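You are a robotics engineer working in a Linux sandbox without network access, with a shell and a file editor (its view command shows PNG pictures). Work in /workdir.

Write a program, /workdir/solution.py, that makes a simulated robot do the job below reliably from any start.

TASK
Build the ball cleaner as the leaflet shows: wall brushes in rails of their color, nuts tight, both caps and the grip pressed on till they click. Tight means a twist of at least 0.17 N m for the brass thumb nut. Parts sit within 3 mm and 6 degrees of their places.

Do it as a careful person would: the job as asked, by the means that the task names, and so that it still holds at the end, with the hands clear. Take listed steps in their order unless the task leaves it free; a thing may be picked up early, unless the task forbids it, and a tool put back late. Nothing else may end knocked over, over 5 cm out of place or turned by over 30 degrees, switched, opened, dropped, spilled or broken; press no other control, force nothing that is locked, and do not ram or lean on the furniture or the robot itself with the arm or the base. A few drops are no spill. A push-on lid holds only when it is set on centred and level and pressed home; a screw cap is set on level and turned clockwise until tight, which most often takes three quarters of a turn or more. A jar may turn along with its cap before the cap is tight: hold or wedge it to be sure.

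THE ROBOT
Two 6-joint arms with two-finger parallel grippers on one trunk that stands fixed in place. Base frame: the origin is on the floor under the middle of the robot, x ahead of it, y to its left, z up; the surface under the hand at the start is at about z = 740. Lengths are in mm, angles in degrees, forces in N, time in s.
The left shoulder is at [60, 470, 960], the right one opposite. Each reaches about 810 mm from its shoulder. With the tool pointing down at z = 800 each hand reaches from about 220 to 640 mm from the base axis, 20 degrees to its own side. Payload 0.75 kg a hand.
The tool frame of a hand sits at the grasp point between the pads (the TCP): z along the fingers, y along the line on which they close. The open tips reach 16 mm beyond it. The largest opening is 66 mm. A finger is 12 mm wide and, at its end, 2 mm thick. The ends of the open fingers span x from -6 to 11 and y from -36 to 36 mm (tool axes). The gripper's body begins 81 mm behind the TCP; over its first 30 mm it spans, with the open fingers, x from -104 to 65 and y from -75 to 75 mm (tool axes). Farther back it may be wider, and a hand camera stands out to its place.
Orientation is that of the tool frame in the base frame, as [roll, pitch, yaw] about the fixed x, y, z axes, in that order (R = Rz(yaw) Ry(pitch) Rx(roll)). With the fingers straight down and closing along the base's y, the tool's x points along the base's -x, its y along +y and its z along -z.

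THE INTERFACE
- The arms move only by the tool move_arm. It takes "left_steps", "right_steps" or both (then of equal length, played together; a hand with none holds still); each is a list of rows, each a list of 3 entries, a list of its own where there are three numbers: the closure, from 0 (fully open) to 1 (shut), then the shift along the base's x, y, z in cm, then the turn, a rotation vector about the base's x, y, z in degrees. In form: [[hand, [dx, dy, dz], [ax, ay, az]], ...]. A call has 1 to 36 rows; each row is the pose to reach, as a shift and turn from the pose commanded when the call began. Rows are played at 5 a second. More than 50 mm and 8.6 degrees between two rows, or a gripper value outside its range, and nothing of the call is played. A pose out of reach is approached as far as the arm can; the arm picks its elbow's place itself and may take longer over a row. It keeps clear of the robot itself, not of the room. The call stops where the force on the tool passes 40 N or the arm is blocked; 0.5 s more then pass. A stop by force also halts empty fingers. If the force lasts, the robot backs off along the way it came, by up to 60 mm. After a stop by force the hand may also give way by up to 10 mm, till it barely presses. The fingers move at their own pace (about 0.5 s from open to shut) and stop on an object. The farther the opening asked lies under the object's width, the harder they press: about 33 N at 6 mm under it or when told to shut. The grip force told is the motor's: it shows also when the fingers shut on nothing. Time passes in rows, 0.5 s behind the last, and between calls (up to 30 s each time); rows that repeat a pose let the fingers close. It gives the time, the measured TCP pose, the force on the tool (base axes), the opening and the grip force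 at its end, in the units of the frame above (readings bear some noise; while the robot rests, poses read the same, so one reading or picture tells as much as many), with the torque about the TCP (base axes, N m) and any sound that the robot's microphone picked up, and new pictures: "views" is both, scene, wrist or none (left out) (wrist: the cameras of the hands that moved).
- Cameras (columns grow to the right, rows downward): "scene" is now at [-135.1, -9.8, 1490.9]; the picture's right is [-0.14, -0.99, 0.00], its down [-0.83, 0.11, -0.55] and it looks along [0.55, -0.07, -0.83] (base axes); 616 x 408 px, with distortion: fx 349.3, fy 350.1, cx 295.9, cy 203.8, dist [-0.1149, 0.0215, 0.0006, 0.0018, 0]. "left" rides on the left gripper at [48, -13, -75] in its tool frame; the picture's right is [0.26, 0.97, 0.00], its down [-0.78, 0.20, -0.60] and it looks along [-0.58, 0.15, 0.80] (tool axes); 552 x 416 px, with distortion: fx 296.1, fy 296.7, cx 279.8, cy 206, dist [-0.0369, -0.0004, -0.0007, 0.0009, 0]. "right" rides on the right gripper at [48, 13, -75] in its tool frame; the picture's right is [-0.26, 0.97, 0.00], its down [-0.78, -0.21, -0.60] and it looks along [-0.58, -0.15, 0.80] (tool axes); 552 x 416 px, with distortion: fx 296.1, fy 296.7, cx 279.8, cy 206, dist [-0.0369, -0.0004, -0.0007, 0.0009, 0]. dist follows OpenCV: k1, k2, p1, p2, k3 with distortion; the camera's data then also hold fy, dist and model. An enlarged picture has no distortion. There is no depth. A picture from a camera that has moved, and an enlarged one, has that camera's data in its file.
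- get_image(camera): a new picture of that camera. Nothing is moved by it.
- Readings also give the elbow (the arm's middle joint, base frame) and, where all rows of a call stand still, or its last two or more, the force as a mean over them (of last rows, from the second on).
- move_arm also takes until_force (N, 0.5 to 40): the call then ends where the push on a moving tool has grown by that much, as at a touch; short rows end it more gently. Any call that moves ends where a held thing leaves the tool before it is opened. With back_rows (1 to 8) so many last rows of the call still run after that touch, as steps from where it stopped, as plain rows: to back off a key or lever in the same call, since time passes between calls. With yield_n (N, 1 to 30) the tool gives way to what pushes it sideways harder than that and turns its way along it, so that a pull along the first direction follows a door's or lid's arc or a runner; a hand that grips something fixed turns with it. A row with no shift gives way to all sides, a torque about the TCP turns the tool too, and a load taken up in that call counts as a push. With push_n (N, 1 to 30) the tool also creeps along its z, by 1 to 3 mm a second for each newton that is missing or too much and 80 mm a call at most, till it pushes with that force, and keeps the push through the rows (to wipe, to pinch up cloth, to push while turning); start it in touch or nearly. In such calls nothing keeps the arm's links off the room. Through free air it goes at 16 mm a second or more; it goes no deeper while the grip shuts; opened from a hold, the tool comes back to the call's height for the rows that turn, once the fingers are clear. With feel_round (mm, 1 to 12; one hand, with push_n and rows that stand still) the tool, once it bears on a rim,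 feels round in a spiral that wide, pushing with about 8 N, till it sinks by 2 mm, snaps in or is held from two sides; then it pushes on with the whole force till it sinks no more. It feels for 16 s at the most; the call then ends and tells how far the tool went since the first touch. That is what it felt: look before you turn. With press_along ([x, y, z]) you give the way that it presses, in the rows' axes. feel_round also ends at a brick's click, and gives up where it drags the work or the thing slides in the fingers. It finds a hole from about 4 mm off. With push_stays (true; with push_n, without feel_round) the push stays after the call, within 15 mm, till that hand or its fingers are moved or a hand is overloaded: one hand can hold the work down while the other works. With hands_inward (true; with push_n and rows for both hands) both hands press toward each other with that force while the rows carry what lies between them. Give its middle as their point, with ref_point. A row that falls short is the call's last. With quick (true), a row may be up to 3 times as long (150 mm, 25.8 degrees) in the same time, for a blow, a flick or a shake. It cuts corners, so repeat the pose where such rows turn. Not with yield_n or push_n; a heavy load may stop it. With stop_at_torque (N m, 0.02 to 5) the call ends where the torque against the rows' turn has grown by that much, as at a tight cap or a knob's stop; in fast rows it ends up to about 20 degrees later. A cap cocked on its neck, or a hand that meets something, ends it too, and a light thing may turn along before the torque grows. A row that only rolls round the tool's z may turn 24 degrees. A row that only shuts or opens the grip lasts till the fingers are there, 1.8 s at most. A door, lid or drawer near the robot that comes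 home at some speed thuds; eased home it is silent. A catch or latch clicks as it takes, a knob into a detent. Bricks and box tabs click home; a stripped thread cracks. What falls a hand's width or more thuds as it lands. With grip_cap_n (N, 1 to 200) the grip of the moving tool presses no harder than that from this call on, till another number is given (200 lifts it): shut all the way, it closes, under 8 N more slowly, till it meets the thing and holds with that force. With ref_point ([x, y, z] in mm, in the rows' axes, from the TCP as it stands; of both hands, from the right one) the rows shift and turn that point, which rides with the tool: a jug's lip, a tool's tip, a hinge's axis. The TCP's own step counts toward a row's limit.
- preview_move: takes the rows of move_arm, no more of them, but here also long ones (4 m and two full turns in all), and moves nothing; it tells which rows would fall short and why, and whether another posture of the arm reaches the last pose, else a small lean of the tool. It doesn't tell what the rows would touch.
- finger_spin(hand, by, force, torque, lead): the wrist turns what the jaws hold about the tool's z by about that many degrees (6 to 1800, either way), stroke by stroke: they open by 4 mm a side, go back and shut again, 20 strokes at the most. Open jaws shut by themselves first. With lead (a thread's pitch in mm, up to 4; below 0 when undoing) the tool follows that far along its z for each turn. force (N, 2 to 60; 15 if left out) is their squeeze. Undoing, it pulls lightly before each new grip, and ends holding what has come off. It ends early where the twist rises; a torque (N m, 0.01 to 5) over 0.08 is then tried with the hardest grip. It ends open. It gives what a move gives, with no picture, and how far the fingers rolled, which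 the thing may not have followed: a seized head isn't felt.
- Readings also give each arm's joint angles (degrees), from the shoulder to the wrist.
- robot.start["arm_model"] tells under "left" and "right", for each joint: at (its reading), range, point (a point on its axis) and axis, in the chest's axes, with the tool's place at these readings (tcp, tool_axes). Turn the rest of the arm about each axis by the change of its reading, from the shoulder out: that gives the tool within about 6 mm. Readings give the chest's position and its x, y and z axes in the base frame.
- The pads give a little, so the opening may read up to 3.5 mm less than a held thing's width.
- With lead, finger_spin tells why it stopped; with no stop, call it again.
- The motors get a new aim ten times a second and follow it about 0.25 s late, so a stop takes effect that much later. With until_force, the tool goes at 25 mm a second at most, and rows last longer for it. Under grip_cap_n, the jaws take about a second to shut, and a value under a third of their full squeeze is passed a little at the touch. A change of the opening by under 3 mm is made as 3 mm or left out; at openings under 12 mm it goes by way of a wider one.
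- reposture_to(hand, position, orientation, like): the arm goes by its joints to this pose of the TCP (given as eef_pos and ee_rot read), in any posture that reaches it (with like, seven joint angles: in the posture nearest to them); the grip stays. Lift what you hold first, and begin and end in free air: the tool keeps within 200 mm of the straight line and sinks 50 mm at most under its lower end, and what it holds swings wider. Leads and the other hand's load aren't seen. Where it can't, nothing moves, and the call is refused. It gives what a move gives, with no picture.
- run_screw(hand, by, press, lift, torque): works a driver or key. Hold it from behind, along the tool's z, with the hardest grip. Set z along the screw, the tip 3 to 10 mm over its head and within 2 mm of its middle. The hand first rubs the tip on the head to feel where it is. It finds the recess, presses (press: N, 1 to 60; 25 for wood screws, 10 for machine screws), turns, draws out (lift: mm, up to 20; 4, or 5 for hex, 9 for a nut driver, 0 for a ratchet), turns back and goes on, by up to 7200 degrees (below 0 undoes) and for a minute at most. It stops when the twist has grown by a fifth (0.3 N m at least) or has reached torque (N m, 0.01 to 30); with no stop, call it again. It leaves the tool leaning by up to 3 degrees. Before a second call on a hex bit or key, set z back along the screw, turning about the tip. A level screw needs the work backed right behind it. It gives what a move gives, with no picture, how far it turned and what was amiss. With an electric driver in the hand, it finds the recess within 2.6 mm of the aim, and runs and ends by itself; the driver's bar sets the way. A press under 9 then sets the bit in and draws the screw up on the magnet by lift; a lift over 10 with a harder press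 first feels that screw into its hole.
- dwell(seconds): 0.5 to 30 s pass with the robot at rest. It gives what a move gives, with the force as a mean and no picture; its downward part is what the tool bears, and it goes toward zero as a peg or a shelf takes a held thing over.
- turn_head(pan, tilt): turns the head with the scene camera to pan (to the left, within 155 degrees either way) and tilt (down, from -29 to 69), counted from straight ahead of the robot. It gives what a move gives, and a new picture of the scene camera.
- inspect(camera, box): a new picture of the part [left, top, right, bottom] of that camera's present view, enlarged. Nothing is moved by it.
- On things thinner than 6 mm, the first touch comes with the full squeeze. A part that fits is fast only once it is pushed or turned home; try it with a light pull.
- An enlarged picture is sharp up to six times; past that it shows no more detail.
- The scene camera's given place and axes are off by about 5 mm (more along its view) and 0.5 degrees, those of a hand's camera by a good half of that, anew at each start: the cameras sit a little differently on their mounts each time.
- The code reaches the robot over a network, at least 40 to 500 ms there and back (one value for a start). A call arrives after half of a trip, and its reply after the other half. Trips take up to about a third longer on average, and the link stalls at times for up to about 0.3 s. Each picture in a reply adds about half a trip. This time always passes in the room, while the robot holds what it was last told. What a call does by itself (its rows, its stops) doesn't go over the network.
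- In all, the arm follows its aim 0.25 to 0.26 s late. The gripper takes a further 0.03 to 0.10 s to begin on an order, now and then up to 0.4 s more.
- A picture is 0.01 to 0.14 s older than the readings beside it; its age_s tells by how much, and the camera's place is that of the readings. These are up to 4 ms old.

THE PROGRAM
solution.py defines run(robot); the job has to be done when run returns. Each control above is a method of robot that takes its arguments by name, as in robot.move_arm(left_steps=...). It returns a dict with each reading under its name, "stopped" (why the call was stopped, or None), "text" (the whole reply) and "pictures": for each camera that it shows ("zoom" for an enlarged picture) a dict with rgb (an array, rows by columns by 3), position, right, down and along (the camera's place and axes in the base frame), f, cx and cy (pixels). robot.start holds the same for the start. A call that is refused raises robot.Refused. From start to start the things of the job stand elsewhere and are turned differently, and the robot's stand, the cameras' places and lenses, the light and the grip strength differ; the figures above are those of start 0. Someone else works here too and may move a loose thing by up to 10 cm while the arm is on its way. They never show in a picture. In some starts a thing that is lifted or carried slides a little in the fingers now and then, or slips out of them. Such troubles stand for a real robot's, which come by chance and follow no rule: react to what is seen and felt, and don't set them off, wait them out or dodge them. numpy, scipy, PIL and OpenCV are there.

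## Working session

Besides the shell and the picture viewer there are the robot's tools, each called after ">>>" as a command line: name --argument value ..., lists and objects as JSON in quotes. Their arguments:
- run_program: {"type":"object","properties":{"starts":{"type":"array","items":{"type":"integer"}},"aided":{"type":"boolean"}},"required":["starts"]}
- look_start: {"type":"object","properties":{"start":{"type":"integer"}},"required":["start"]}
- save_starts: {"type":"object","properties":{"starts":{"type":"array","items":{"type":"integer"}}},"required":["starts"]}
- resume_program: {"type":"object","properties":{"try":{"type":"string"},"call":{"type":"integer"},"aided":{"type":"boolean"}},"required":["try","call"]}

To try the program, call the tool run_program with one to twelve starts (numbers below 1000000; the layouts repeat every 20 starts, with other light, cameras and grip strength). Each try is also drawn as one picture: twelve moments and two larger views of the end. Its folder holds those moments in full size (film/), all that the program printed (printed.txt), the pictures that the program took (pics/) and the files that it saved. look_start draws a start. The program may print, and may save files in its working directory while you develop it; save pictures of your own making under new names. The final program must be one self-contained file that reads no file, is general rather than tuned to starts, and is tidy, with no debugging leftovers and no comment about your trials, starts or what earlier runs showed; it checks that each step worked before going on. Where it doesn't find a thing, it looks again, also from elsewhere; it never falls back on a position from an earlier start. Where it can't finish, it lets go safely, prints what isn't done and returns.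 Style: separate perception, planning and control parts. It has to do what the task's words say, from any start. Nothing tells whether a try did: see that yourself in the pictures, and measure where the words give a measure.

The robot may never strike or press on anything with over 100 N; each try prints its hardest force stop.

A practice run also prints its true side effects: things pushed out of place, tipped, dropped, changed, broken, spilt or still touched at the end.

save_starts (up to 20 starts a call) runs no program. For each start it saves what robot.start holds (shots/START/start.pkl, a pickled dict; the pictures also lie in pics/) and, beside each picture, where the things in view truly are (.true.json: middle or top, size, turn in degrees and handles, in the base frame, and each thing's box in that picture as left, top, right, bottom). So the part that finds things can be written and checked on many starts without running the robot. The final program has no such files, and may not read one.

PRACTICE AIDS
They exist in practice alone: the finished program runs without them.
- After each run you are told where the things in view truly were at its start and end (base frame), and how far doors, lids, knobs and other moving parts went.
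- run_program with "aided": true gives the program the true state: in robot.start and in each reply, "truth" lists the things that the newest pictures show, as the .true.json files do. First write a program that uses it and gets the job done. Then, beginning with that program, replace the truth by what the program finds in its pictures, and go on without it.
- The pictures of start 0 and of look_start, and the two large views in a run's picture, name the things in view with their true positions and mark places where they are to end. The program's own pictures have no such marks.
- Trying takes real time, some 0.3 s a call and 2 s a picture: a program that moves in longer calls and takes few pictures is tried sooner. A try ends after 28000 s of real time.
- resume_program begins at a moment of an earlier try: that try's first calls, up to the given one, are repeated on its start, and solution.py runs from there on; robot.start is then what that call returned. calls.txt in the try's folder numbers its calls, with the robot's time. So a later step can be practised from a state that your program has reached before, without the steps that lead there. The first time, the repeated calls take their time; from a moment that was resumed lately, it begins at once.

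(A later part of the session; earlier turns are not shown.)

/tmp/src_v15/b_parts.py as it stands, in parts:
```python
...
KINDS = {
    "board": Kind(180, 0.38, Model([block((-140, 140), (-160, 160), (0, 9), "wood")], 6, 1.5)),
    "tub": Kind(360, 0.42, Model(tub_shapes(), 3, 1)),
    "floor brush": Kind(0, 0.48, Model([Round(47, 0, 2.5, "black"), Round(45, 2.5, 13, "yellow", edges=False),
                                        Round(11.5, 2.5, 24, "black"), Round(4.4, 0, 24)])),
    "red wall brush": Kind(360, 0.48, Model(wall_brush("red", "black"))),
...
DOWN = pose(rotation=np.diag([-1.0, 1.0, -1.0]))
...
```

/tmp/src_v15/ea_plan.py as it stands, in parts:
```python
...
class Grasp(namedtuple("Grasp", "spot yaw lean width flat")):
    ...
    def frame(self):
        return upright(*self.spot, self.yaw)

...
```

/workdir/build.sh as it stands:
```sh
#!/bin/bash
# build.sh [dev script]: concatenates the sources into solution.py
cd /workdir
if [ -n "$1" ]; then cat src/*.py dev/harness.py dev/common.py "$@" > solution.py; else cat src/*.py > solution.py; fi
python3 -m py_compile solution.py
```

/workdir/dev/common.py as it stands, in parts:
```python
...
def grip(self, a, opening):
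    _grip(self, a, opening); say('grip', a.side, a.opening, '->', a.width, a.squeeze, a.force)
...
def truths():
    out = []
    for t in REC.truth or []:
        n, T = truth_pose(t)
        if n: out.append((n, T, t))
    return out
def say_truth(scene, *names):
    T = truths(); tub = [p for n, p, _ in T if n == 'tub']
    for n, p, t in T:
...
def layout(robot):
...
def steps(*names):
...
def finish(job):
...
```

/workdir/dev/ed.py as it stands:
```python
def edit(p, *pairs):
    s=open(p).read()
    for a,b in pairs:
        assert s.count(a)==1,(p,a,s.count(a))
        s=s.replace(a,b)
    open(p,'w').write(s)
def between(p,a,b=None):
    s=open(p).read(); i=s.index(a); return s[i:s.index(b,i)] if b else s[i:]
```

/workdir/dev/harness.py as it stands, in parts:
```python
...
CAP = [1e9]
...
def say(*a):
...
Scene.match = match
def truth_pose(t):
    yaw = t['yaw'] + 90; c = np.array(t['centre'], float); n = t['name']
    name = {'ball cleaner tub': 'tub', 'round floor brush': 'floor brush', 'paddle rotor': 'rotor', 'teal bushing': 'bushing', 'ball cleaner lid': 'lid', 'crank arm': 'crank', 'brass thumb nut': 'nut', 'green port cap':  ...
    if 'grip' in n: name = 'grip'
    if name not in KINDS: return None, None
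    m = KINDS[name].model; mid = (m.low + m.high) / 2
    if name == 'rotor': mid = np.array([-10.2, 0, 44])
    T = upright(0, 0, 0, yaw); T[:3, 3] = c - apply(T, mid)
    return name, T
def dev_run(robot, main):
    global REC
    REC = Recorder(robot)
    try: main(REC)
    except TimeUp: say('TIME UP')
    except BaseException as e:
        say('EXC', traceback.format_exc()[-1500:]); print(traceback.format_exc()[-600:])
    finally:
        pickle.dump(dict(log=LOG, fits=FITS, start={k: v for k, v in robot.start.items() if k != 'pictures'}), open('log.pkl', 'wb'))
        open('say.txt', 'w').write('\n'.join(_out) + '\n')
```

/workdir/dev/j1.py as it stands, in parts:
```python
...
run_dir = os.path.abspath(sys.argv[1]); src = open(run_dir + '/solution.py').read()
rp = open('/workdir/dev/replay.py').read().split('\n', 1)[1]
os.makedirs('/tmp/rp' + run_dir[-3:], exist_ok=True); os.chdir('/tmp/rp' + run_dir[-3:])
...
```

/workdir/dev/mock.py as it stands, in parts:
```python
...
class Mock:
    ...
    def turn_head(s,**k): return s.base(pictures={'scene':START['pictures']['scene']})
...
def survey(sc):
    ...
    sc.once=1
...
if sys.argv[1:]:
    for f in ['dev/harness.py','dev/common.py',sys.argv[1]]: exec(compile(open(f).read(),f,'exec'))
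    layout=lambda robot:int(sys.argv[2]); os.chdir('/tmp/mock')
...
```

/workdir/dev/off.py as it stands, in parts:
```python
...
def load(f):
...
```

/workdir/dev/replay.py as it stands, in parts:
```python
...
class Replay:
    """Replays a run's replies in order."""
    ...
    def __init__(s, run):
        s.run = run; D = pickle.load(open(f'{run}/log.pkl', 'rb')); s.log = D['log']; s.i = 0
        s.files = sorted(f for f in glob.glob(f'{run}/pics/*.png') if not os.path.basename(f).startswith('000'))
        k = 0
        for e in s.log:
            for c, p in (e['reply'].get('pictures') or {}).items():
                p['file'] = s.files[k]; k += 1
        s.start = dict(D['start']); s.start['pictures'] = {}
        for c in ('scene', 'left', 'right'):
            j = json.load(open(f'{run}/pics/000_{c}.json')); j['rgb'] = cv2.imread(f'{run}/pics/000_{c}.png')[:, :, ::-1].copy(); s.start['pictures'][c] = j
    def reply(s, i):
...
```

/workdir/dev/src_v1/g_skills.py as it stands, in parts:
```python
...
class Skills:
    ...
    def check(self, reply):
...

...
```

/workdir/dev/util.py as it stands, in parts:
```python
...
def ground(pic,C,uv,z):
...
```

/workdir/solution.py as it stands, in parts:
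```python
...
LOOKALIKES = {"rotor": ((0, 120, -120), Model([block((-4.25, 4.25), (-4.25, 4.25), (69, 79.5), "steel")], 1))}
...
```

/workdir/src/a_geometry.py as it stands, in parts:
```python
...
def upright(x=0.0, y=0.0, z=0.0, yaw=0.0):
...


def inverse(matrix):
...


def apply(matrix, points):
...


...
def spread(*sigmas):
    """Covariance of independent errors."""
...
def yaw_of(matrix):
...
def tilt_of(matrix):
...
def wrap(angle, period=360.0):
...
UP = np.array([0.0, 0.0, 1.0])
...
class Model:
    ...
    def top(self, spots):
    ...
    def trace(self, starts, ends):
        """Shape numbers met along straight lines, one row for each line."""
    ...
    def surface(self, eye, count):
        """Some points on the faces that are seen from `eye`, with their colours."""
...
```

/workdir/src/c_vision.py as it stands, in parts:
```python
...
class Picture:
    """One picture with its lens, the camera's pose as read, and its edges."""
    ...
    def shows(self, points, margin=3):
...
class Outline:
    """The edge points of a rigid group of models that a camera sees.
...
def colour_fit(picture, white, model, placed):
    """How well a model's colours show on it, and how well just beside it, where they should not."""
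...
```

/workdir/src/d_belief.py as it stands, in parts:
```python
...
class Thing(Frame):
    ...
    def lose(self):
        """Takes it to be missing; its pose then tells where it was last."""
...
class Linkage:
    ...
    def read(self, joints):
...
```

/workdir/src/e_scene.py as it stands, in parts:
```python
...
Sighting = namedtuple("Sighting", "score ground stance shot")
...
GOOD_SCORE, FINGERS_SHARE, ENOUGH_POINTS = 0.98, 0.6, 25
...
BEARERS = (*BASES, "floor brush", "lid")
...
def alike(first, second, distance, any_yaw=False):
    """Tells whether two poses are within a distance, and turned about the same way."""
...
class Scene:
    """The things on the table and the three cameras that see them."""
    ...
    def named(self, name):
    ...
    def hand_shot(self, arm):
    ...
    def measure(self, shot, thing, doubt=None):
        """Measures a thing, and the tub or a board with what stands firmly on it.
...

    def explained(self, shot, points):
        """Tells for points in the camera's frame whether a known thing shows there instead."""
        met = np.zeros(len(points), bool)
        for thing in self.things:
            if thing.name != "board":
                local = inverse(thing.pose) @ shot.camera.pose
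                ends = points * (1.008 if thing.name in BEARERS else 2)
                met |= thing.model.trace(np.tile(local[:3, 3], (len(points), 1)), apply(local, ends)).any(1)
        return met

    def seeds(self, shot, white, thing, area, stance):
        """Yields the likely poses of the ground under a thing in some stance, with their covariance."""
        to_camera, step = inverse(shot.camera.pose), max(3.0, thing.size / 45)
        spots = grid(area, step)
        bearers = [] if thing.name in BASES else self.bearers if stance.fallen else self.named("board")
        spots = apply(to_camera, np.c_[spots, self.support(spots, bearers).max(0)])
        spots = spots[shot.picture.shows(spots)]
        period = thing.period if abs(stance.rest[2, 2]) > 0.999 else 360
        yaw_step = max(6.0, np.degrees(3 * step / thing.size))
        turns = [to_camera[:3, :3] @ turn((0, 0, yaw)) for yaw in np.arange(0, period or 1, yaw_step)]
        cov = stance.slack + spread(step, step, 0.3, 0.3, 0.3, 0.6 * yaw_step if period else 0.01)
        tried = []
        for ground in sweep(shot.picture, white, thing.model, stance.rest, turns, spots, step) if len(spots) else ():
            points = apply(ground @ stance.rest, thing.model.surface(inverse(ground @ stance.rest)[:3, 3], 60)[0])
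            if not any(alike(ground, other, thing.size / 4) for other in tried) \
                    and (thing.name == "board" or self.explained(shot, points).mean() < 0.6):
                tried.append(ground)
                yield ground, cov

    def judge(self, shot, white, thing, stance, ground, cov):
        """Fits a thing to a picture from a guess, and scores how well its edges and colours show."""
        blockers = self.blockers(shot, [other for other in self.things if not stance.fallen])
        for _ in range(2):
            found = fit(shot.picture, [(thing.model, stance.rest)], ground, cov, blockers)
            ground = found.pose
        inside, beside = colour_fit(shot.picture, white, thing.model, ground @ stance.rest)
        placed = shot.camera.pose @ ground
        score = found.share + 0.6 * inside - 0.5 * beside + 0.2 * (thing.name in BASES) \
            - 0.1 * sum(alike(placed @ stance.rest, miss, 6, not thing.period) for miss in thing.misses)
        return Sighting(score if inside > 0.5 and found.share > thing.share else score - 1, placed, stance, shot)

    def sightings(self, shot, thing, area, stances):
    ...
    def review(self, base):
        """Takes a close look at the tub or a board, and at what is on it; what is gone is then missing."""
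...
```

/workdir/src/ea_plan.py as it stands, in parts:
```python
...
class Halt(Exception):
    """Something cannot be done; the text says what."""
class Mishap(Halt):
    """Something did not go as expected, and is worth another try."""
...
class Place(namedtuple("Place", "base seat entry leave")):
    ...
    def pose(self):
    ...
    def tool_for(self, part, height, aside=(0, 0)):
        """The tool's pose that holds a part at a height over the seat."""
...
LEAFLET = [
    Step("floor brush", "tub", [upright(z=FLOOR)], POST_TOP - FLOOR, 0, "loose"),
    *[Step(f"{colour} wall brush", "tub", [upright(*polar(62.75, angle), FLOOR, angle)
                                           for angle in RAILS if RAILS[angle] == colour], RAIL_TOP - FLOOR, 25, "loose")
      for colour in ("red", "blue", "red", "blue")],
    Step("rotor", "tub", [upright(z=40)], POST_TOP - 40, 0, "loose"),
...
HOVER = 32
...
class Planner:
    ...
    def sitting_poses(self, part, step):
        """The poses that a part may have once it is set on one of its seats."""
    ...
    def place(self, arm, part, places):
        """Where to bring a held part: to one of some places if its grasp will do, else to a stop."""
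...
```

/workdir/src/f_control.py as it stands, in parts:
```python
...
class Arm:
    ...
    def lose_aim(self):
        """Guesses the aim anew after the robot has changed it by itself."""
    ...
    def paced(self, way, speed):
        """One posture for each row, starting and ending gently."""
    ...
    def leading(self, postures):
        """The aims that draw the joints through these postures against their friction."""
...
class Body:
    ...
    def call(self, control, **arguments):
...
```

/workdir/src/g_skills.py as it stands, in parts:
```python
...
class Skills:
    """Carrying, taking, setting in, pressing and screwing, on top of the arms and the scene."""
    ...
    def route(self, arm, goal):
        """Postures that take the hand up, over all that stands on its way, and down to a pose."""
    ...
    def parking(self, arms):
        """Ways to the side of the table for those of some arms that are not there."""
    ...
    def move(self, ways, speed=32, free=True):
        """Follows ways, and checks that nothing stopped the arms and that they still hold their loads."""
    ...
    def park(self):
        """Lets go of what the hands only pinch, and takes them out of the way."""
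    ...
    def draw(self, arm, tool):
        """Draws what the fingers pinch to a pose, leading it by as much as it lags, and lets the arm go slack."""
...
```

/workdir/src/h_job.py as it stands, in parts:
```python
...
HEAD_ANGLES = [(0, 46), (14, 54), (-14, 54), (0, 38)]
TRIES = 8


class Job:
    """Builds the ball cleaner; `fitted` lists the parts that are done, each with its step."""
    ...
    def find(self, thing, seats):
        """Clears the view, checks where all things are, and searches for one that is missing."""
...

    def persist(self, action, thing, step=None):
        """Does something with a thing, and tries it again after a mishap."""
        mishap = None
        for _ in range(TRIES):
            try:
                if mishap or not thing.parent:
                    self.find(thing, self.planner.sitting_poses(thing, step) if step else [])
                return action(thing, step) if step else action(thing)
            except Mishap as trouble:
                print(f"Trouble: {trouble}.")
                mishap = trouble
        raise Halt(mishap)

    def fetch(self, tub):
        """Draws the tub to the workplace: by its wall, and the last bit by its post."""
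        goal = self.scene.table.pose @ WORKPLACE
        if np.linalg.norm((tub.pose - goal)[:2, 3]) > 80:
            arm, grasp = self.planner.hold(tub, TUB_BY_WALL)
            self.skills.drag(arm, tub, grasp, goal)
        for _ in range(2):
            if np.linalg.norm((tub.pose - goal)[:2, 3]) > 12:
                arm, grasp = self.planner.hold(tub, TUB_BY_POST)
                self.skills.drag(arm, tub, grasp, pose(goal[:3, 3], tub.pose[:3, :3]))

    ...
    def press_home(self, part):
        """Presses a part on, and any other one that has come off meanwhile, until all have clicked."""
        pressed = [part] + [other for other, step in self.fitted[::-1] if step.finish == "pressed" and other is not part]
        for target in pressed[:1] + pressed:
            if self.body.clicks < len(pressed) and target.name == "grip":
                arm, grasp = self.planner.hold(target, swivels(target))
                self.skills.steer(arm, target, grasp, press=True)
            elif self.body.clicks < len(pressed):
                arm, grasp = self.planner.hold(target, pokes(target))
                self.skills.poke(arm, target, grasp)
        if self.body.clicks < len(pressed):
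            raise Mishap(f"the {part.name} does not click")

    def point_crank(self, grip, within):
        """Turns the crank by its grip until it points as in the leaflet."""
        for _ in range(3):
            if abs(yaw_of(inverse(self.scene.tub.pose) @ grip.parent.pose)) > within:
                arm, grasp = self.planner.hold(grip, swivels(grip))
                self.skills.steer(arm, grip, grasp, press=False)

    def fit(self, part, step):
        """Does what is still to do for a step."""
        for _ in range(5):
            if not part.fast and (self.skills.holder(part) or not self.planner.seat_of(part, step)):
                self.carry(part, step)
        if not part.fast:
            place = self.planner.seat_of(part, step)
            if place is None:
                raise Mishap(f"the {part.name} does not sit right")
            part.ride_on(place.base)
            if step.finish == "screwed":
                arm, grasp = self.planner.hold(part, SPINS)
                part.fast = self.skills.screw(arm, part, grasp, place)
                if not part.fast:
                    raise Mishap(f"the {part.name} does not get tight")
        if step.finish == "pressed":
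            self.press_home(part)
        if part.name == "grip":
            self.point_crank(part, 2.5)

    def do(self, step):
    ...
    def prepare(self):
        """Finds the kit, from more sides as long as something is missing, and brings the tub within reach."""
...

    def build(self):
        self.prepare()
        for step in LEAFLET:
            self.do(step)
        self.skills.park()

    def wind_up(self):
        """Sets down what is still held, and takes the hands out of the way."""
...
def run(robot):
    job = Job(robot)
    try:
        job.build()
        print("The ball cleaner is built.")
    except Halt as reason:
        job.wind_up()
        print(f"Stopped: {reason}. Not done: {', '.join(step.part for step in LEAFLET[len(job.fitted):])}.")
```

```bash
cd /workdir && cat > /tmp/e4.py <<'EOF'
exec(open('dev/ed.py').read())
edit('src/h_job.py',
(between('src/h_job.py','    def persist(','    def fetch('),'''    def persist(self, action, thing, *step):
        """Does something with a thing, for a step of the leaflet or not, and tries it again after a mishap."""
        mishap = None
        for _ in range(TRIES):
            try:
                if mishap or not thing.parent:
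                    self.find(thing, self.planner.sitting_poses(thing, *step) if step else [])
                return action(thing, *step)
            except Mishap as trouble:
                print(f"Trouble: {trouble}.")
                mishap = trouble
        raise Halt(mishap)

'''),
('''        pressed = [part] + [other for other, step in self.fitted[::-1] if step.finish == "pressed" and other is not part]
''','''        pressed = list(dict.fromkeys([part] + [other for other, step in self.fitted[::-1] if step.finish == "pressed"]))
'''),
('''    def point_crank(self, grip, within):''','''    def point_crank(self, grip):'''),
('''grip.parent.pose)) > within:''','''grip.parent.pose)) > CRANK_SLACK:'''),
('self.point_crank(part, 2.5)','self.point_crank(part)'),
('TRIES = 8\n','TRIES = 8\nCRANK_SLACK = 2.5\n'),
('''    def build(self):
        self.prepare()
        for step in LEAFLET:
            self.do(step)
        self.skills.park()
''','''    def check(self):
        """Looks the cleaner over; the crank is pointed anew and its cap pressed anew if they need it."""
        self.skills.park()
        shot = self.scene.review(self.scene.tub)
        gone = [part.name for part, _ in self.fitted[::-1] if self.scene.measure(shot, part) is False]
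        for part, step in self.fitted[-2:]:
            self.persist(self.fit, part, step)
        self.skills.park()
        if gone:
            raise Halt(f"not to be seen in its place: {', '.join(gone)}")

    def build(self):
        self.prepare()
        for step in LEAFLET:
            self.do(step)
        self.check()
'''),
('''        print(f"Stopped: {reason}. Not done: {', '.join(step.part for step in LEAFLET[len(job.fitted):])}.")
''','''        print(f"Stopped: {reason}.")
        for step in LEAFLET[len(job.fitted):]:
            print(f"Not done: the {step.part}.")
'''))
EOF
python3 /tmp/e4.py
cat >> dev/common.py <<'EOF'
DROPS = {}
_insert0 = Skills.insert
def insert0(self, arm, part, place):
    if DROPS.get(part.name):
        share = DROPS[part.name].pop(0)
        self.move(self.parking([o for o in self.body.arms if o is not arm]))
        aims = arm.leading(arm.paced(self.route(arm, place.tool_for(part, place.entry + HOVER)), 32)); n = max(1, int(share * len(aims)))
        rows = arm.rows(aims[:n + 2])
        for r in rows[n - 1:]: r[0] = float(max(0, 1 - (part.grasp.width + 8) / 66))
        self.body.call('move_arm', **{f'{arm.side}_steps': rows}); arm.lose_aim(); self.body.grip(arm, 0)
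        say('DEV DROP', part.name, 'from', part.pose[:3, 3].round()); part.lose()
        raise Mishap(f'the {part.name} was let go')
    _insert0(self, arm, part, place)
Skills.insert = insert0
_hunt = Scene.hunt
def hunt(self, thing, shot, area, hints):
    t0 = _time.process_time(); r = _hunt(self, thing, shot, area, hints)
    say('  HUNT', thing.name, np.round(area.middle), r, thing.pose[:3, 3].round(1), 'tilt', round(tilt_of(thing.pose)), f'{_time.process_time() - t0:.0f}s')
    for n, p, t in truths():
        if n == thing.name and np.linalg.norm(p[:2, 3] - area.middle) < 220: say('    TRUE', {k: v for k, v in t.items() if k not in ('box', 'camera')})
    return r
Scene.hunt = hunt
_set_down = Skills.set_down
def set_down(self, arm, part, place):
    say('  SET DOWN', part.name, place.pose[:3, 3].round(), 'tilt', round(tilt_of(place.pose))); _set_down(self, arm, part, place)
Skills.set_down = set_down
EOF
cat > dev/y1.py <<'EOF'
K = [0]; N = [0]
_prove = Skills.prove
def prove(self, arm):
    r = _prove(self, arm); N[0] += r
    if r and (K[0], N[0]) in ((0, 1), (1, 1), (0, 2), (2, 2)):
        say('  TORQUE TEST')
        cap = {(0, 1): 14, (1, 1): 200, (0, 2): 200, (2, 2): 22}[K[0], N[0]]
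        for i in range(12):
            rep = self.body.call('move_arm', **{f'{arm.side}_steps': arm.rows([arm.aim + np.eye(6)[5] * (0.3 if i < 8 else 2)] * 3)}, grip_cap_n=cap); arm.aim = arm.aim + np.eye(6)[5] * (0.3 if i < 8 else 2)
            say('   more', 'T', arm.torque, 'J7', arm.joints[5].round(2), 'aim', arm.aim[5].round(2), 'sq', arm.squeeze, rep.get('heard'))
        self.scene.hand_shot(arm); say_truth(self.scene, 'nut', 'tub')
    return r
Skills.prove = prove
def main(robot):
    k = K[0] = layout(robot); job = Job(robot); say('layout', k); CAP[0] = 580
    job.prepare()
    A = ['seal ring', 'lid', 'nut', 'nut', 'port cap', 'nut']; B = ['floor brush', 'rotor', 'seal ring', 'lid', 'bushing', 'crank', 'grip', 'shaft cap']
    todo = A if k < 4 else B if k < 8 else {8: ['red wall brush', 'blue wall brush'] * 2 + ['rotor'], 9: ['seal ring', 'lid', 'nut', 'nut', 'nut'],
        10: ['floor brush', 'seal ring', 'lid', 'port cap', 'bushing'], 11: ['floor brush', 'rotor', 'crank', 'grip', 'shaft cap']}[k]
    DROPS.update({8: {'red wall brush': [0.3], 'blue wall brush': [0.45], 'rotor': [0.4]}, 9: {'nut': [0.25, 0.4, 0.5]},
        10: {'floor brush': [0.4], 'seal ring': [0.3], 'lid': [0.35], 'port cap': [0.3], 'bushing': [0.4]}, 11: {'rotor': [0.3], 'crank': [0.3], 'grip': [0.35], 'shaft cap': [0.3]}}.get(k, {}))
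    if k == 9: Skills.screw = lambda *a: True
    for step in steps(*todo):
        try: job.do(step)
        except Halt as h:
            say('GIVEN UP', h); job.wind_up()
    if 4 <= k < 8: job.check()
    finish(job)
TRIES = 3
EOF
for k in 0 4 8 9 10 11; do timeout 200 python3 dev/mock.py dev/y1.py $k 2>&1 | tail -4; grep -c . /tmp/mock/say.txt; grep -E 'GIVEN|EXC|TIME UP' /tmp/mock/say.txt; done
```

```text
robot time 465 cpu 4
229
robot time 313 cpu 4
192
Trouble: the red wall brush was let go.
Trouble: the blue wall brush was let go.
Trouble: the rotor was let go.
robot time 317 cpu 9
193
Trouble: the nut was let go.
Trouble: the nut was let go.
Trouble: the nut was let go.
robot time 266 cpu 5
163
[131 208.99999999999997] GIVEN UP the nut was let go
Trouble: the lid was let go.
Trouble: the port cap was let go.
Trouble: the bushing was let go.
robot time 387 cpu 7
243
Trouble: the crank was let go.
Trouble: the grip was let go.
Trouble: the shaft cap was let go.
robot time 368 cpu 7
239
```

```bash
cd /workdir && sed -i 's/^TRIES = 3/TRIES = 5/' dev/y1.py && cat > dev/s9.py <<'EOF'
exec(open('dev/replay.py').read())
src=open('dev/harness.py').read(); exec(src[src.index('def truth_pose'):src.index('def dev_run')])
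class Still(Replay):
    def inspect(s, camera, box):
        c=[i for i in range(2,8) if s.log[i]['name']=='inspect']
        return s.reply(min(c,key=lambda i:np.abs(np.array(s.log[i]['args']['box'])-box).sum()))
_accept=Scene.accept
def accept(self,thing,sightings):
    r=_accept(self,thing,sightings); top=sorted(sightings,key=lambda s:-s.score)
    other=[s.score for s in top if np.linalg.norm((s.ground-top[0].ground)[:3,3])>15]
    OUT.append(f"{thing.name[:9]} {top[0].score if top else 0:.2f}/{other[0] if other else 0:.2f}{'' if r else ' MISS'}"); return r
Scene.accept=accept
for run_ in sys.argv[1:]:
    OUT=[]; rb=Still(run_); job=Job(rb); sc=job.scene; t0=time.time()
    job.body.call('move_arm'); sc.turn_head(0,46); sc.survey()
    k=int(run_.split('start')[1])%20; tr=json.load(open(glob.glob(f'shots/{k}/pics/*scene.true.json')[0])); tr=tr if isinstance(tr,list) else tr.get('things',tr)
    errs=[]
    for t in tr:
        n,T=truth_pose(t)
        if n and sc.named(n):
            b=min(sc.named(n),key=lambda o:np.linalg.norm((o.pose-T)[:2,3])); errs.append((np.linalg.norm((b.pose-T)[:2,3]),abs(wrap(yaw_of(inverse(T)@b.pose),b.period)) if b.period else 0,n))
    print(run_,f'{time.time()-t0:.0f}s missing',[t.name for t in sc.missing],'worst',[f'{e[2]} {e[0]:.0f}mm {e[1]:.0f}d' for e in (max(errs),max(errs,key=lambda e:e[1]))]); print('   ',', '.join(OUT),flush=True)
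EOF
(python3 dev/s9.py runs/015_start{0,1,2,3,4,5} > /tmp/a.txt 2>&1 & python3 dev/s9.py runs/015_start{6,7,8,9,10,11} > /tmp/b.txt 2>&1; wait); cat /tmp/a.txt /tmp/b.txt | cut -c1-420
```

```text
runs/015_start0 23s missing ['seal ring', 'floor brush', 'rotor', 'red wall brush', 'blue wall brush', 'red wall brush', 'blue wall brush', 'bushing'] worst ['lid 7mm 0d', 'tub 6mm 0d']
    board 1.32/1.31, board 1.36/1.31, tub 1.35/0.00, lid 1.25/0.00, seal ring -0.55/0.00 MISS, floor bru 0.00/0.00 MISS, rotor -0.66/-0.69 MISS, red wall  -0.37/-0.39 MISS, blue wall -0.23/-0.54 MISS, port cap 1.43/0.00, crank 1.18/-0.26, grip 1.30/0.00, bushing 0.00/0.00 MISS, nut 1.38/1.35, nut 1.35/1.29, nut 1.29/0.00, shaft cap 1.45/-0.17
runs/015_start1 26s missing ['lid', 'port cap', 'crank', 'grip', 'nut', 'nut', 'nut', 'shaft cap'] worst ['seal ring 7mm 0d', 'red wall brush 5mm 2d']
    board 1.13/1.06, board 1.13/1.08, tub 1.30/0.00, lid -0.73/-0.74 MISS, seal ring 1.22/0.00, floor bru 1.10/0.00, rotor 1.19/-0.70, red wall  1.23/1.12, blue wall 1.20/1.18, red wall  1.12/0.92, blue wall 1.18/0.00, port cap 0.00/0.00 MISS, crank 0.83/-0.49 MISS, grip 0.00/0.00 MISS, bushing 1.43/0.00, nut 0.00/0.00 MISS, shaft cap 0.00/0.00 MISS
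runs/015_start2 21s missing ['seal ring', 'floor brush', 'rotor', 'red wall brush', 'blue wall brush', 'red wall brush', 'blue wall brush', 'bushing'] worst ['crank 4mm 0d', 'tub 3mm 0d']
    board 1.37/1.33, board 1.37/1.33, tub 1.34/0.00, lid 1.25/0.00, seal ring -0.56/0.00 MISS, floor bru 0.00/0.00 MISS, rotor -0.71/-0.72 MISS, red wall  -0.39/-0.59 MISS, blue wall -0.45/-0.51 MISS, port cap 1.44/0.00, crank 1.17/-0.27, grip 1.31/0.00, bushing 0.00/0.00 MISS, nut 1.39/1.35, nut 1.35/1.35, nut 1.35/0.00, shaft cap 1.46/-0.14
runs/015_start3 25s missing ['lid', 'port cap', 'grip', 'nut', 'nut', 'nut', 'shaft cap'] worst ['crank 421mm 93d', 'crank 421mm 93d']
    board 1.27/1.26, board 1.28/1.25, tub 1.32/0.00, lid -0.43/-0.68 MISS, seal ring 1.20/0.00, floor bru 1.15/0.00, rotor 1.24/0.00, red wall  1.31/1.20, blue wall 1.25/1.25, red wall  1.20/0.91, blue wall 1.25/-0.27, port cap 0.00/0.00 MISS, crank 1.14/0.72, grip 0.00/0.00 MISS, bushing 1.46/0.00, nut 0.00/0.00 MISS, shaft cap 0.00/0.00 MISS
runs/015_start4 25s missing ['lid', 'port cap', 'grip', 'nut', 'nut', 'nut', 'shaft cap'] worst ['crank 408mm 92d', 'crank 408mm 92d']
    board 1.24/1.23, board 1.26/1.23, tub 1.36/0.00, lid -0.68/-0.70 MISS, seal ring 1.22/0.00, floor bru 1.17/0.00, rotor 1.23/-0.69, red wall  1.28/1.14, blue wall 1.22/1.17, red wall  1.14/0.90, blue wall 1.17/0.00, port cap 0.00/0.00 MISS, crank 1.08/0.75, grip 0.00/0.00 MISS, bushing 1.45/0.00, nut 0.00/0.00 MISS, shaft cap 0.00/0.00 MISS
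runs/015_start5 25s missing [] worst ['seal ring 6mm 0d', 'blue wall brush 4mm 2d']
    board 1.24/1.24, board 1.27/1.27, tub 1.30/0.00, lid 1.23/-0.49, seal ring 1.19/0.00, floor bru 1.14/0.00, rotor 1.23/-0.73, red wall  1.32/1.18, blue wall 1.26/1.19, red wall  1.19/0.91, blue wall 1.19/0.84, port cap 1.43/0.00, crank 1.14/0.75, grip 1.30/0.00, bushing 1.45/0.00, nut 1.37/1.36, nut 1.36/1.25, nut 1.26/0.00, shaft cap 1.46/-0.45
runs/015_start6 27s missing ['lid', 'port cap', 'crank', 'grip', 'nut', 'nut', 'nut', 'shaft cap'] worst ['tub 6mm 0d', 'red wall brush 5mm 2d']
    board 1.35/1.26, board 1.35/1.33, tub 1.33/0.00, lid -0.69/-0.78 MISS, seal ring 1.24/0.00, floor bru 1.14/0.00, rotor 1.23/-0.70, red wall  1.25/1.19, blue wall 1.24/1.22, red wall  1.19/0.84, blue wall 1.22/-0.17, port cap 0.00/0.00 MISS, crank -0.40/-0.43 MISS, grip 0.00/0.00 MISS, bushing 1.44/0.00, nut 0.00/0.00 MISS, shaft cap 0.00/0.00 MISS
runs/015_start7 26s missing [] worst ['seal ring 4mm 1d', 'red wall brush 2mm 3d']
    board 1.30/1.28, board 1.36/1.33, tub 1.37/0.00, lid 1.22/-0.52, seal ring 1.20/-0.54, floor bru 1.14/0.00, rotor 1.26/-0.73, red wall  1.36/1.21, blue wall 1.25/1.20, red wall  1.20/0.86, blue wall 1.20/0.79, port cap 1.42/0.00, crank 1.21/-0.27, grip 1.30/0.00, bushing 1.45/0.00, nut 1.37/1.34, nut 1.34/1.27, nut 1.27/0.00, shaft cap 1.41/-0.24
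runs/015_start8 24s missing ['lid', 'port cap', 'crank', 'grip', 'nut', 'nut', 'nut', 'shaft cap'] worst ['seal ring 17mm 0d', 'red wall brush 15mm 3d']
    board 1.12/1.07, board 1.14/1.08, tub 1.30/0.00, lid 0.00/0.00 MISS, seal ring 1.22/0.00, floor bru 1.11/0.00, rotor 1.21/0.00, red wall  1.24/1.13, blue wall 1.22/1.18, red wall  1.12/0.85, blue wall 1.18/-0.20, port cap 0.00/0.00 MISS, crank -0.27/-0.42 MISS, grip 0.00/0.00 MISS, bushing 1.43/0.00, nut 0.00/0.00 MISS, shaft cap 0.00/0.00 MISS
runs/015_start9 23s missing ['lid', 'port cap', 'crank', 'grip', 'nut', 'nut', 'nut', 'shaft cap'] worst ['seal ring 5mm 0d', 'blue wall brush 4mm 3d']
    board 1.31/1.25, board 1.31/1.25, tub 1.34/0.00, lid 0.00/0.00 MISS, seal ring 1.19/0.00, floor bru 1.15/0.00, rotor 1.25/0.00, red wall  1.35/1.22, blue wall 1.26/1.24, red wall  1.22/0.87, blue wall 1.24/-0.18, port cap 0.00/0.00 MISS, crank -0.46/-0.47 MISS, grip 0.00/0.00 MISS, bushing 1.48/0.00, nut 0.00/0.00 MISS, shaft cap 0.00/0.00 MISS
runs/015_start10 26s missing [] worst ['seal ring 9mm 1d', 'blue wall brush 8mm 3d']
    board 1.30/1.29, board 1.31/1.30, tub 1.35/0.00, lid 1.24/-0.62, seal ring 1.21/-0.55, floor bru 1.10/0.00, rotor 1.26/-0.63, red wall  1.37/1.18, blue wall 1.25/1.22, red wall  1.18/0.93, blue wall 1.22/0.79, port cap 1.43/0.00, crank 1.19/0.64, grip 1.31/0.00, bushing 1.46/0.00, nut 1.39/1.38, nut 1.38/1.38, nut 1.38/0.00, shaft cap 1.46/-0.47
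runs/015_start11 25s missing [] worst ['lid 7mm 0d', 'blue wall brush 3mm 2d']
    board 1.25/1.25, board 1.27/1.26, tub 1.31/0.00, lid 1.21/-0.59, seal ring 1.20/-0.77, floor bru 1.13/0.00, rotor 1.22/-0.73, red wall  1.31/1.09, blue wall 1.19/1.19, red wall  1.10/0.78, blue wall 1.20/-0.58, port cap 1.41/0.00, crank 1.20/-0.27, grip 1.30/0.00, bushing 1.46/0.00, nut 1.39/1.36, nut 1.35/1.31, nut 1.32/0.00, shaft cap 1.40/-0.45
```

```bash
cd /workdir && python3 - <<'EOF'
import sys; sys.argv=['x']
exec(open('dev/s9.py').read())
OUT=[]; rb=Still('runs/015_start3'); job=Job(rb); sc=job.scene
print([rb.log[i]['args'] for i in range(2,6)])
_i=Still.inspect
def ins(s,camera,box): print('ask',box); return _i(s,camera,box)
Still.inspect=ins
_j=Scene.judge
def judge(self,shot,white,thing,stance,ground,cov):
    r=_j(self,shot,white,thing,stance,ground,cov)
    if thing.name=='crank' and r.score>0.5:
        T=inverse(shot.camera.pose)@r.ground; print(r.score,r.ground[:3,3],colour_fit(shot.picture,white,thing.model,T),len(Outline(shot.picture,[(thing.model,np.eye(4))],T)))
        if r.score>1: cv2.imwrite('/tmp/v.jpg',draw(shot.picture,[([(thing.model,np.eye(4))],T,(),(0,0,255))],1))
    return r
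Scene.judge=judge
job.body.call('move_arm'); sc.turn_head(0,46); sc.survey()
EOF
```

```text
[{'camera': 'scene', 'box': [212, 172, 354, 266]}, {'camera': 'scene', 'box': [123, 167, 250, 251]}, {'camera': 'scene', 'box': [324, 168, 449, 251]}, {'left_steps': [[0.5909090909090908, [1.5680475858788498, -1.0557324523045053, -0.24405504458708266], [-0.34347695119674626, 0.05438388992084944, -3.49570842138938]], [0.5909090909090908, [3.8494768671372697, -3.1279321818258268, -0.24218640010276432], [-0.8153156535978109, -0.8001868241238479, -9.30618346589122]], [0.5909090909090908, [5.913086998797349, -5.4155900876224, -0.3185000153250712], [-1.3015539474274727, -1.6196754987551905, -14.948811115716017]], [0.5909090909090908, [7.746541719986743, -7.888896483446405, -0.4662932058421575], [-1.801972141317527, -2.407812550415637, -20.434761510509514]], [0.5909090909090908, [9.341321771620244, -10.51945774646877, -0.6795201552559889], [-2.3165336885436365, -3.167946342631351, -25.77494355677041]], [0.5909090909090908, [10.690496108231855, -13.276951529005919, -0.9523776780108164], [-2.8446884839930378, -3.9021739047979427, -30.97340469791973]], [0.5909090909090908, [11.788837451577262, -16.126103221802236, -1.2786223197208642], [-3.384786911588798, -4.610904517044143, -36.023667398793684]], [0.5909090909090908, [12.641912313523154, -19.05452857312124, -1.6548831092604472], [-3.9392735855123844, -5.299559924088295, -40.956376702495476]], [0.5909090909090908, [13.250996395720318, -22.04072474883199, -2.077295388690584], [-4.508622586821094, -5.970339088979124, -45.78056302705854]], [0.5909090909090908, [13.618604980828115, -25.06453845273465, -2.5423919099489694], [-5.093371513587893, -6.6251864218407865, -50.50437176587665]], [0.5909090909090908, [13.748277233690743, -28.100050938950734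, -3.0458412836264754], [-5.692712923352588, -7.26436765785212, -55.1245875363831]], [0.5909090909090908, [13.646853984965457, -31.118679224344703, -3.5825652008065503], [-6.30493539549274, -7.887273808901641, -59.63227617180866]], [0.5909090909090908, [13.320913433826508, -34.122046264865446, -4.152906566678814], [-6.934213596694561, -8.499063886963437, -64.0608388881001]], [0.5909090909090908, [12.776236124507658, -37.094897183736535, -4.754566797286861], [-7.58128684993013, -9.10095475857728, -68.41562790249942]], [0.5909090909090908, [12.0234911921734, -40.008366627089096, -5.3822039831595365], [-8.243564000850736, -9.691097076859814, -72.68020596949928]], [0.5909090909090908, [11.071396318179614, -42.85309828877616, -6.034216816529442], [-8.922361043803903, -10.271245701453262, -76.8645800419203]], [0.5909090909090908, [9.92428762206606, -45.62884662248137, -6.711388142001818], [-9.621255496982108, -10.844736375684661, -80.99036833980763]], [0.5909090909090908, [8.593764993689444, -48.31621708344949, -7.410000963616142], [-10.33904620106407, -11.410725350590358, -85.04927639962283]], [0.5909090909090908, [7.094675334844567, -50.89633161733214, -8.12581486008886], [-11.073939760683562, -11.968071916157667, -89.03123534375209]], [0.5909090909090908, [6.038201259875962, -52.524129459453476, -8.92248948572843], [-11.561887938655232, -12.32571566615981, -91.58654075953548]], [0.5909090909090908, [5.839133133596948, -52.290481861174456, -10.080509492126737], [-11.510841492606565, -11.562767572063253, -91.56561404501767]]]}]
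ask [211, 172, 354, 266]
ask [123, 167, 251, 251]
ask [123, 167, 250, 251]
0.7181951 [679.49 138.21 740.17] (np.float32(0.99277383), np.float32(0.8627388)) 15
0.6458177 [721.11 166.95 749.33] (np.float32(0.525022), np.float32(0.32018694)) 86
0.7202 [681.33 138.19 740.17] (np.float32(0.9913725), np.float32(0.90039)) 14
1.1350049 [640.23 137.4  740.12] (np.float32(0.917474), np.float32(0.43265265)) 46
```

View /tmp/v.jpg

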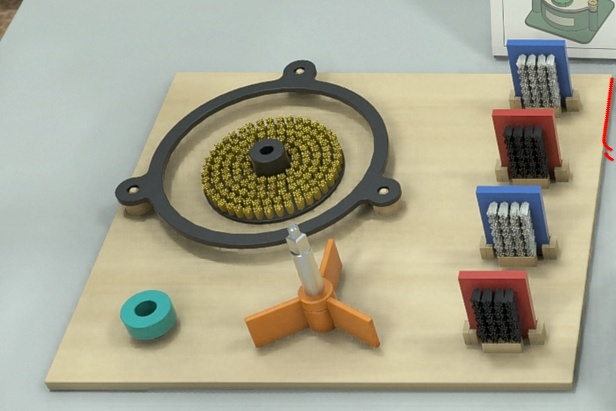

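```bash
cd /workdir && cat > /tmp/e5.py <<'EOF'
exec(open('dev/ed.py').read())
edit('src/e_scene.py',
(between('src/e_scene.py','    def explained(','    def seeds('),'''    def explained(self, shot, thing, placed):
        """Tells whether known things show where a thing would, at a pose in the camera's frame."""
        points = apply(placed, thing.model.surface(inverse(placed)[:3, 3], 60)[0])
        met = np.zeros(len(points), bool)
        for other in self.things:
            if (other.name == "board") == (thing.name == "board"):
                local = inverse(other.pose) @ shot.camera.pose
                ends = points * (1.008 if other.name in BEARERS else 2)
                met |= other.model.trace(np.tile(local[:3, 3], (len(points), 1)), apply(local, ends)).any(1)
        return met.mean() > 0.6

'''),
('''            points = apply(ground @ stance.rest, thing.model.surface(inverse(ground @ stance.rest)[:3, 3], 60)[0])
            if not any(alike(ground, other, thing.size / 4) for other in tried) \\
                    and (thing.name == "board" or self.explained(shot, points).mean() < 0.6):
''','''            if not any(alike(ground, other, thing.size / 4) for other in tried) \\
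                    and not self.explained(shot, thing, ground @ stance.rest):
'''),
('''        return Sighting(score if inside > 0.5 and found.share > thing.share else score - 1, placed, stance, shot)
''','''        plain = inside > 0.5 and found.share > thing.share and found.count >= ENOUGH_POINTS \\
            and shot.picture.shows(apply(ground @ stance.rest, thing.model.hull)).mean() > 0.85
        return Sighting(score if plain else score - 1, placed, stance, shot)
'''))
EOF
python3 /tmp/e5.py; (python3 dev/s9.py runs/015_start{0,1,2,3,4,5} > /tmp/a.txt 2>&1 & python3 dev/s9.py runs/015_start{6,7,8,9,10,11} > /tmp/b.txt 2>&1; wait); cat /tmp/a.txt /tmp/b.txt | grep ^runs;  cat /tmp/a.txt /tmp/b.txt | grep -v ^runs | cut -c1-420 | sed -n '2p;9p'
```

```text
runs/015_start0 25s missing [] worst ['bushing 9mm 0d', 'red wall brush 7mm 2d']
runs/015_start1 26s missing [] worst ['seal ring 7mm 0d', 'red wall brush 5mm 1d']
runs/015_start2 28s missing [] worst ['seal ring 6mm 1d', 'red wall brush 4mm 3d']
runs/015_start3 26s missing [] worst ['seal ring 11mm 1d', 'red wall brush 9mm 3d']
runs/015_start4 26s missing [] worst ['seal ring 13mm 1d', 'red wall brush 11mm 3d']
runs/015_start5 26s missing [] worst ['seal ring 6mm 0d', 'blue wall brush 4mm 2d']
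runs/015_start6 25s missing [] worst ['lid 10mm 0d', 'blue wall brush 7mm 2d']
runs/015_start7 26s missing [] worst ['seal ring 4mm 1d', 'red wall brush 2mm 3d']
runs/015_start8 26s missing [] worst ['seal ring 16mm 1d', 'red wall brush 14mm 3d']
runs/015_start9 26s missing [] worst ['seal ring 5mm 0d', 'blue wall brush 3mm 3d']
runs/015_start10 26s missing [] worst ['seal ring 9mm 1d', 'blue wall brush 8mm 3d']
runs/015_start11 27s missing [] worst ['lid 7mm 0d', 'blue wall brush 3mm 2d']
    board 1.13/1.06, board 1.08/0.91, tub 1.30/0.00, lid 1.17/-0.74, seal ring 1.22/-0.56, floor bru 1.10/0.00, rotor 1.20/-0.67, red wall  1.22/1.12, blue wall 1.20/1.18, red wall  1.12/0.91, blue wall 1.19/-0.42, port cap 1.40/0.00, crank 1.17/-0.28, grip 1.29/0.00, bushing 1.43/0.00, nut 1.36/1.31, nut 1.30/1.29, nut 1.29/0.00, shaft cap 1.39/-0.47
    board 1.12/1.07, board 1.08/0.87, tub 1.30/0.00, lid 1.18/0.00, seal ring 1.22/-0.57, floor bru 1.12/0.00, rotor 1.21/-0.66, red wall  1.24/1.13, blue wall 1.22/1.18, red wall  1.12/0.95, blue wall 1.17/-0.16, port cap 1.42/0.00, crank 1.19/-0.27, grip 1.28/0.00, bushing 1.43/0.00, nut 1.37/1.31, nut 1.31/1.25, nut 1.25/0.00, shaft cap 1.42/-0.45
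```

```bash
cd /workdir && cat > /tmp/r1.py <<'EOF'
exec(open('dev/replay.py').read())
for run_ in sorted(glob.glob('runs/01[1-5]_start*')):
    if not os.path.exists(run_+'/log.pkl'): continue
    D=pickle.load(open(run_+'/log.pkl','rb')); F=[f for f in D['fits'] if f['name']=='rotor' and f['cam']=='left'][:2]
    if not F: continue
    rb=Replay(run_); out=[]
    for f in F:
        pic=Picture(rb.reply(f['n']-1)['pictures']['left']); turns,detail=LOOKALIKES['rotor']; m=KINDS['rotor'].model
        cov = spread(0.3, 0.3, 0.5, 0.2, 0.2, 1.5)
        r=[fit(pic,[(detail,np.eye(4))],f['pose']@upright(yaw=y),cov,[(m,f['pose']@upright(yaw=y))]) for y in turns]
        out.append(f"yaw {yaw_of(f['world']):.0f}: "+' '.join(f'{x.share:.2f}' for x in r)+f' n{r[0].count}')
    print(run_,' | '.join(out))
EOF
python3 /tmp/r1.py
```

```text
runs/011_start2 yaw 62: 0.67 0.42 0.44 n55 | yaw 62: 0.66 0.49 0.46 n54
runs/011_start3 yaw 61: 0.68 0.53 0.53 n56 | yaw 61: 0.74 0.44 0.37 n54
runs/011_start5 yaw 61: 0.63 0.39 0.49 n55 | yaw 61: 0.69 0.43 0.42 n53
runs/015_start6 yaw 60: 0.63 0.53 0.38 n59 | yaw 60: 0.68 0.42 0.23 n55
runs/015_start7 yaw 60: 0.63 0.48 0.40 n55 | yaw 60: 0.67 0.47 0.40 n52
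runs/015_start8 yaw 61: 0.65 0.49 0.49 n69 | yaw 61: 0.74 0.43 0.46 n70
```

```bash
cd /workdir && timeout 200 python3 dev/mock.py dev/y1.py 4 | tail -3; ./build.sh dev/y1.py
```

```text
robot time 313 cpu 4
```

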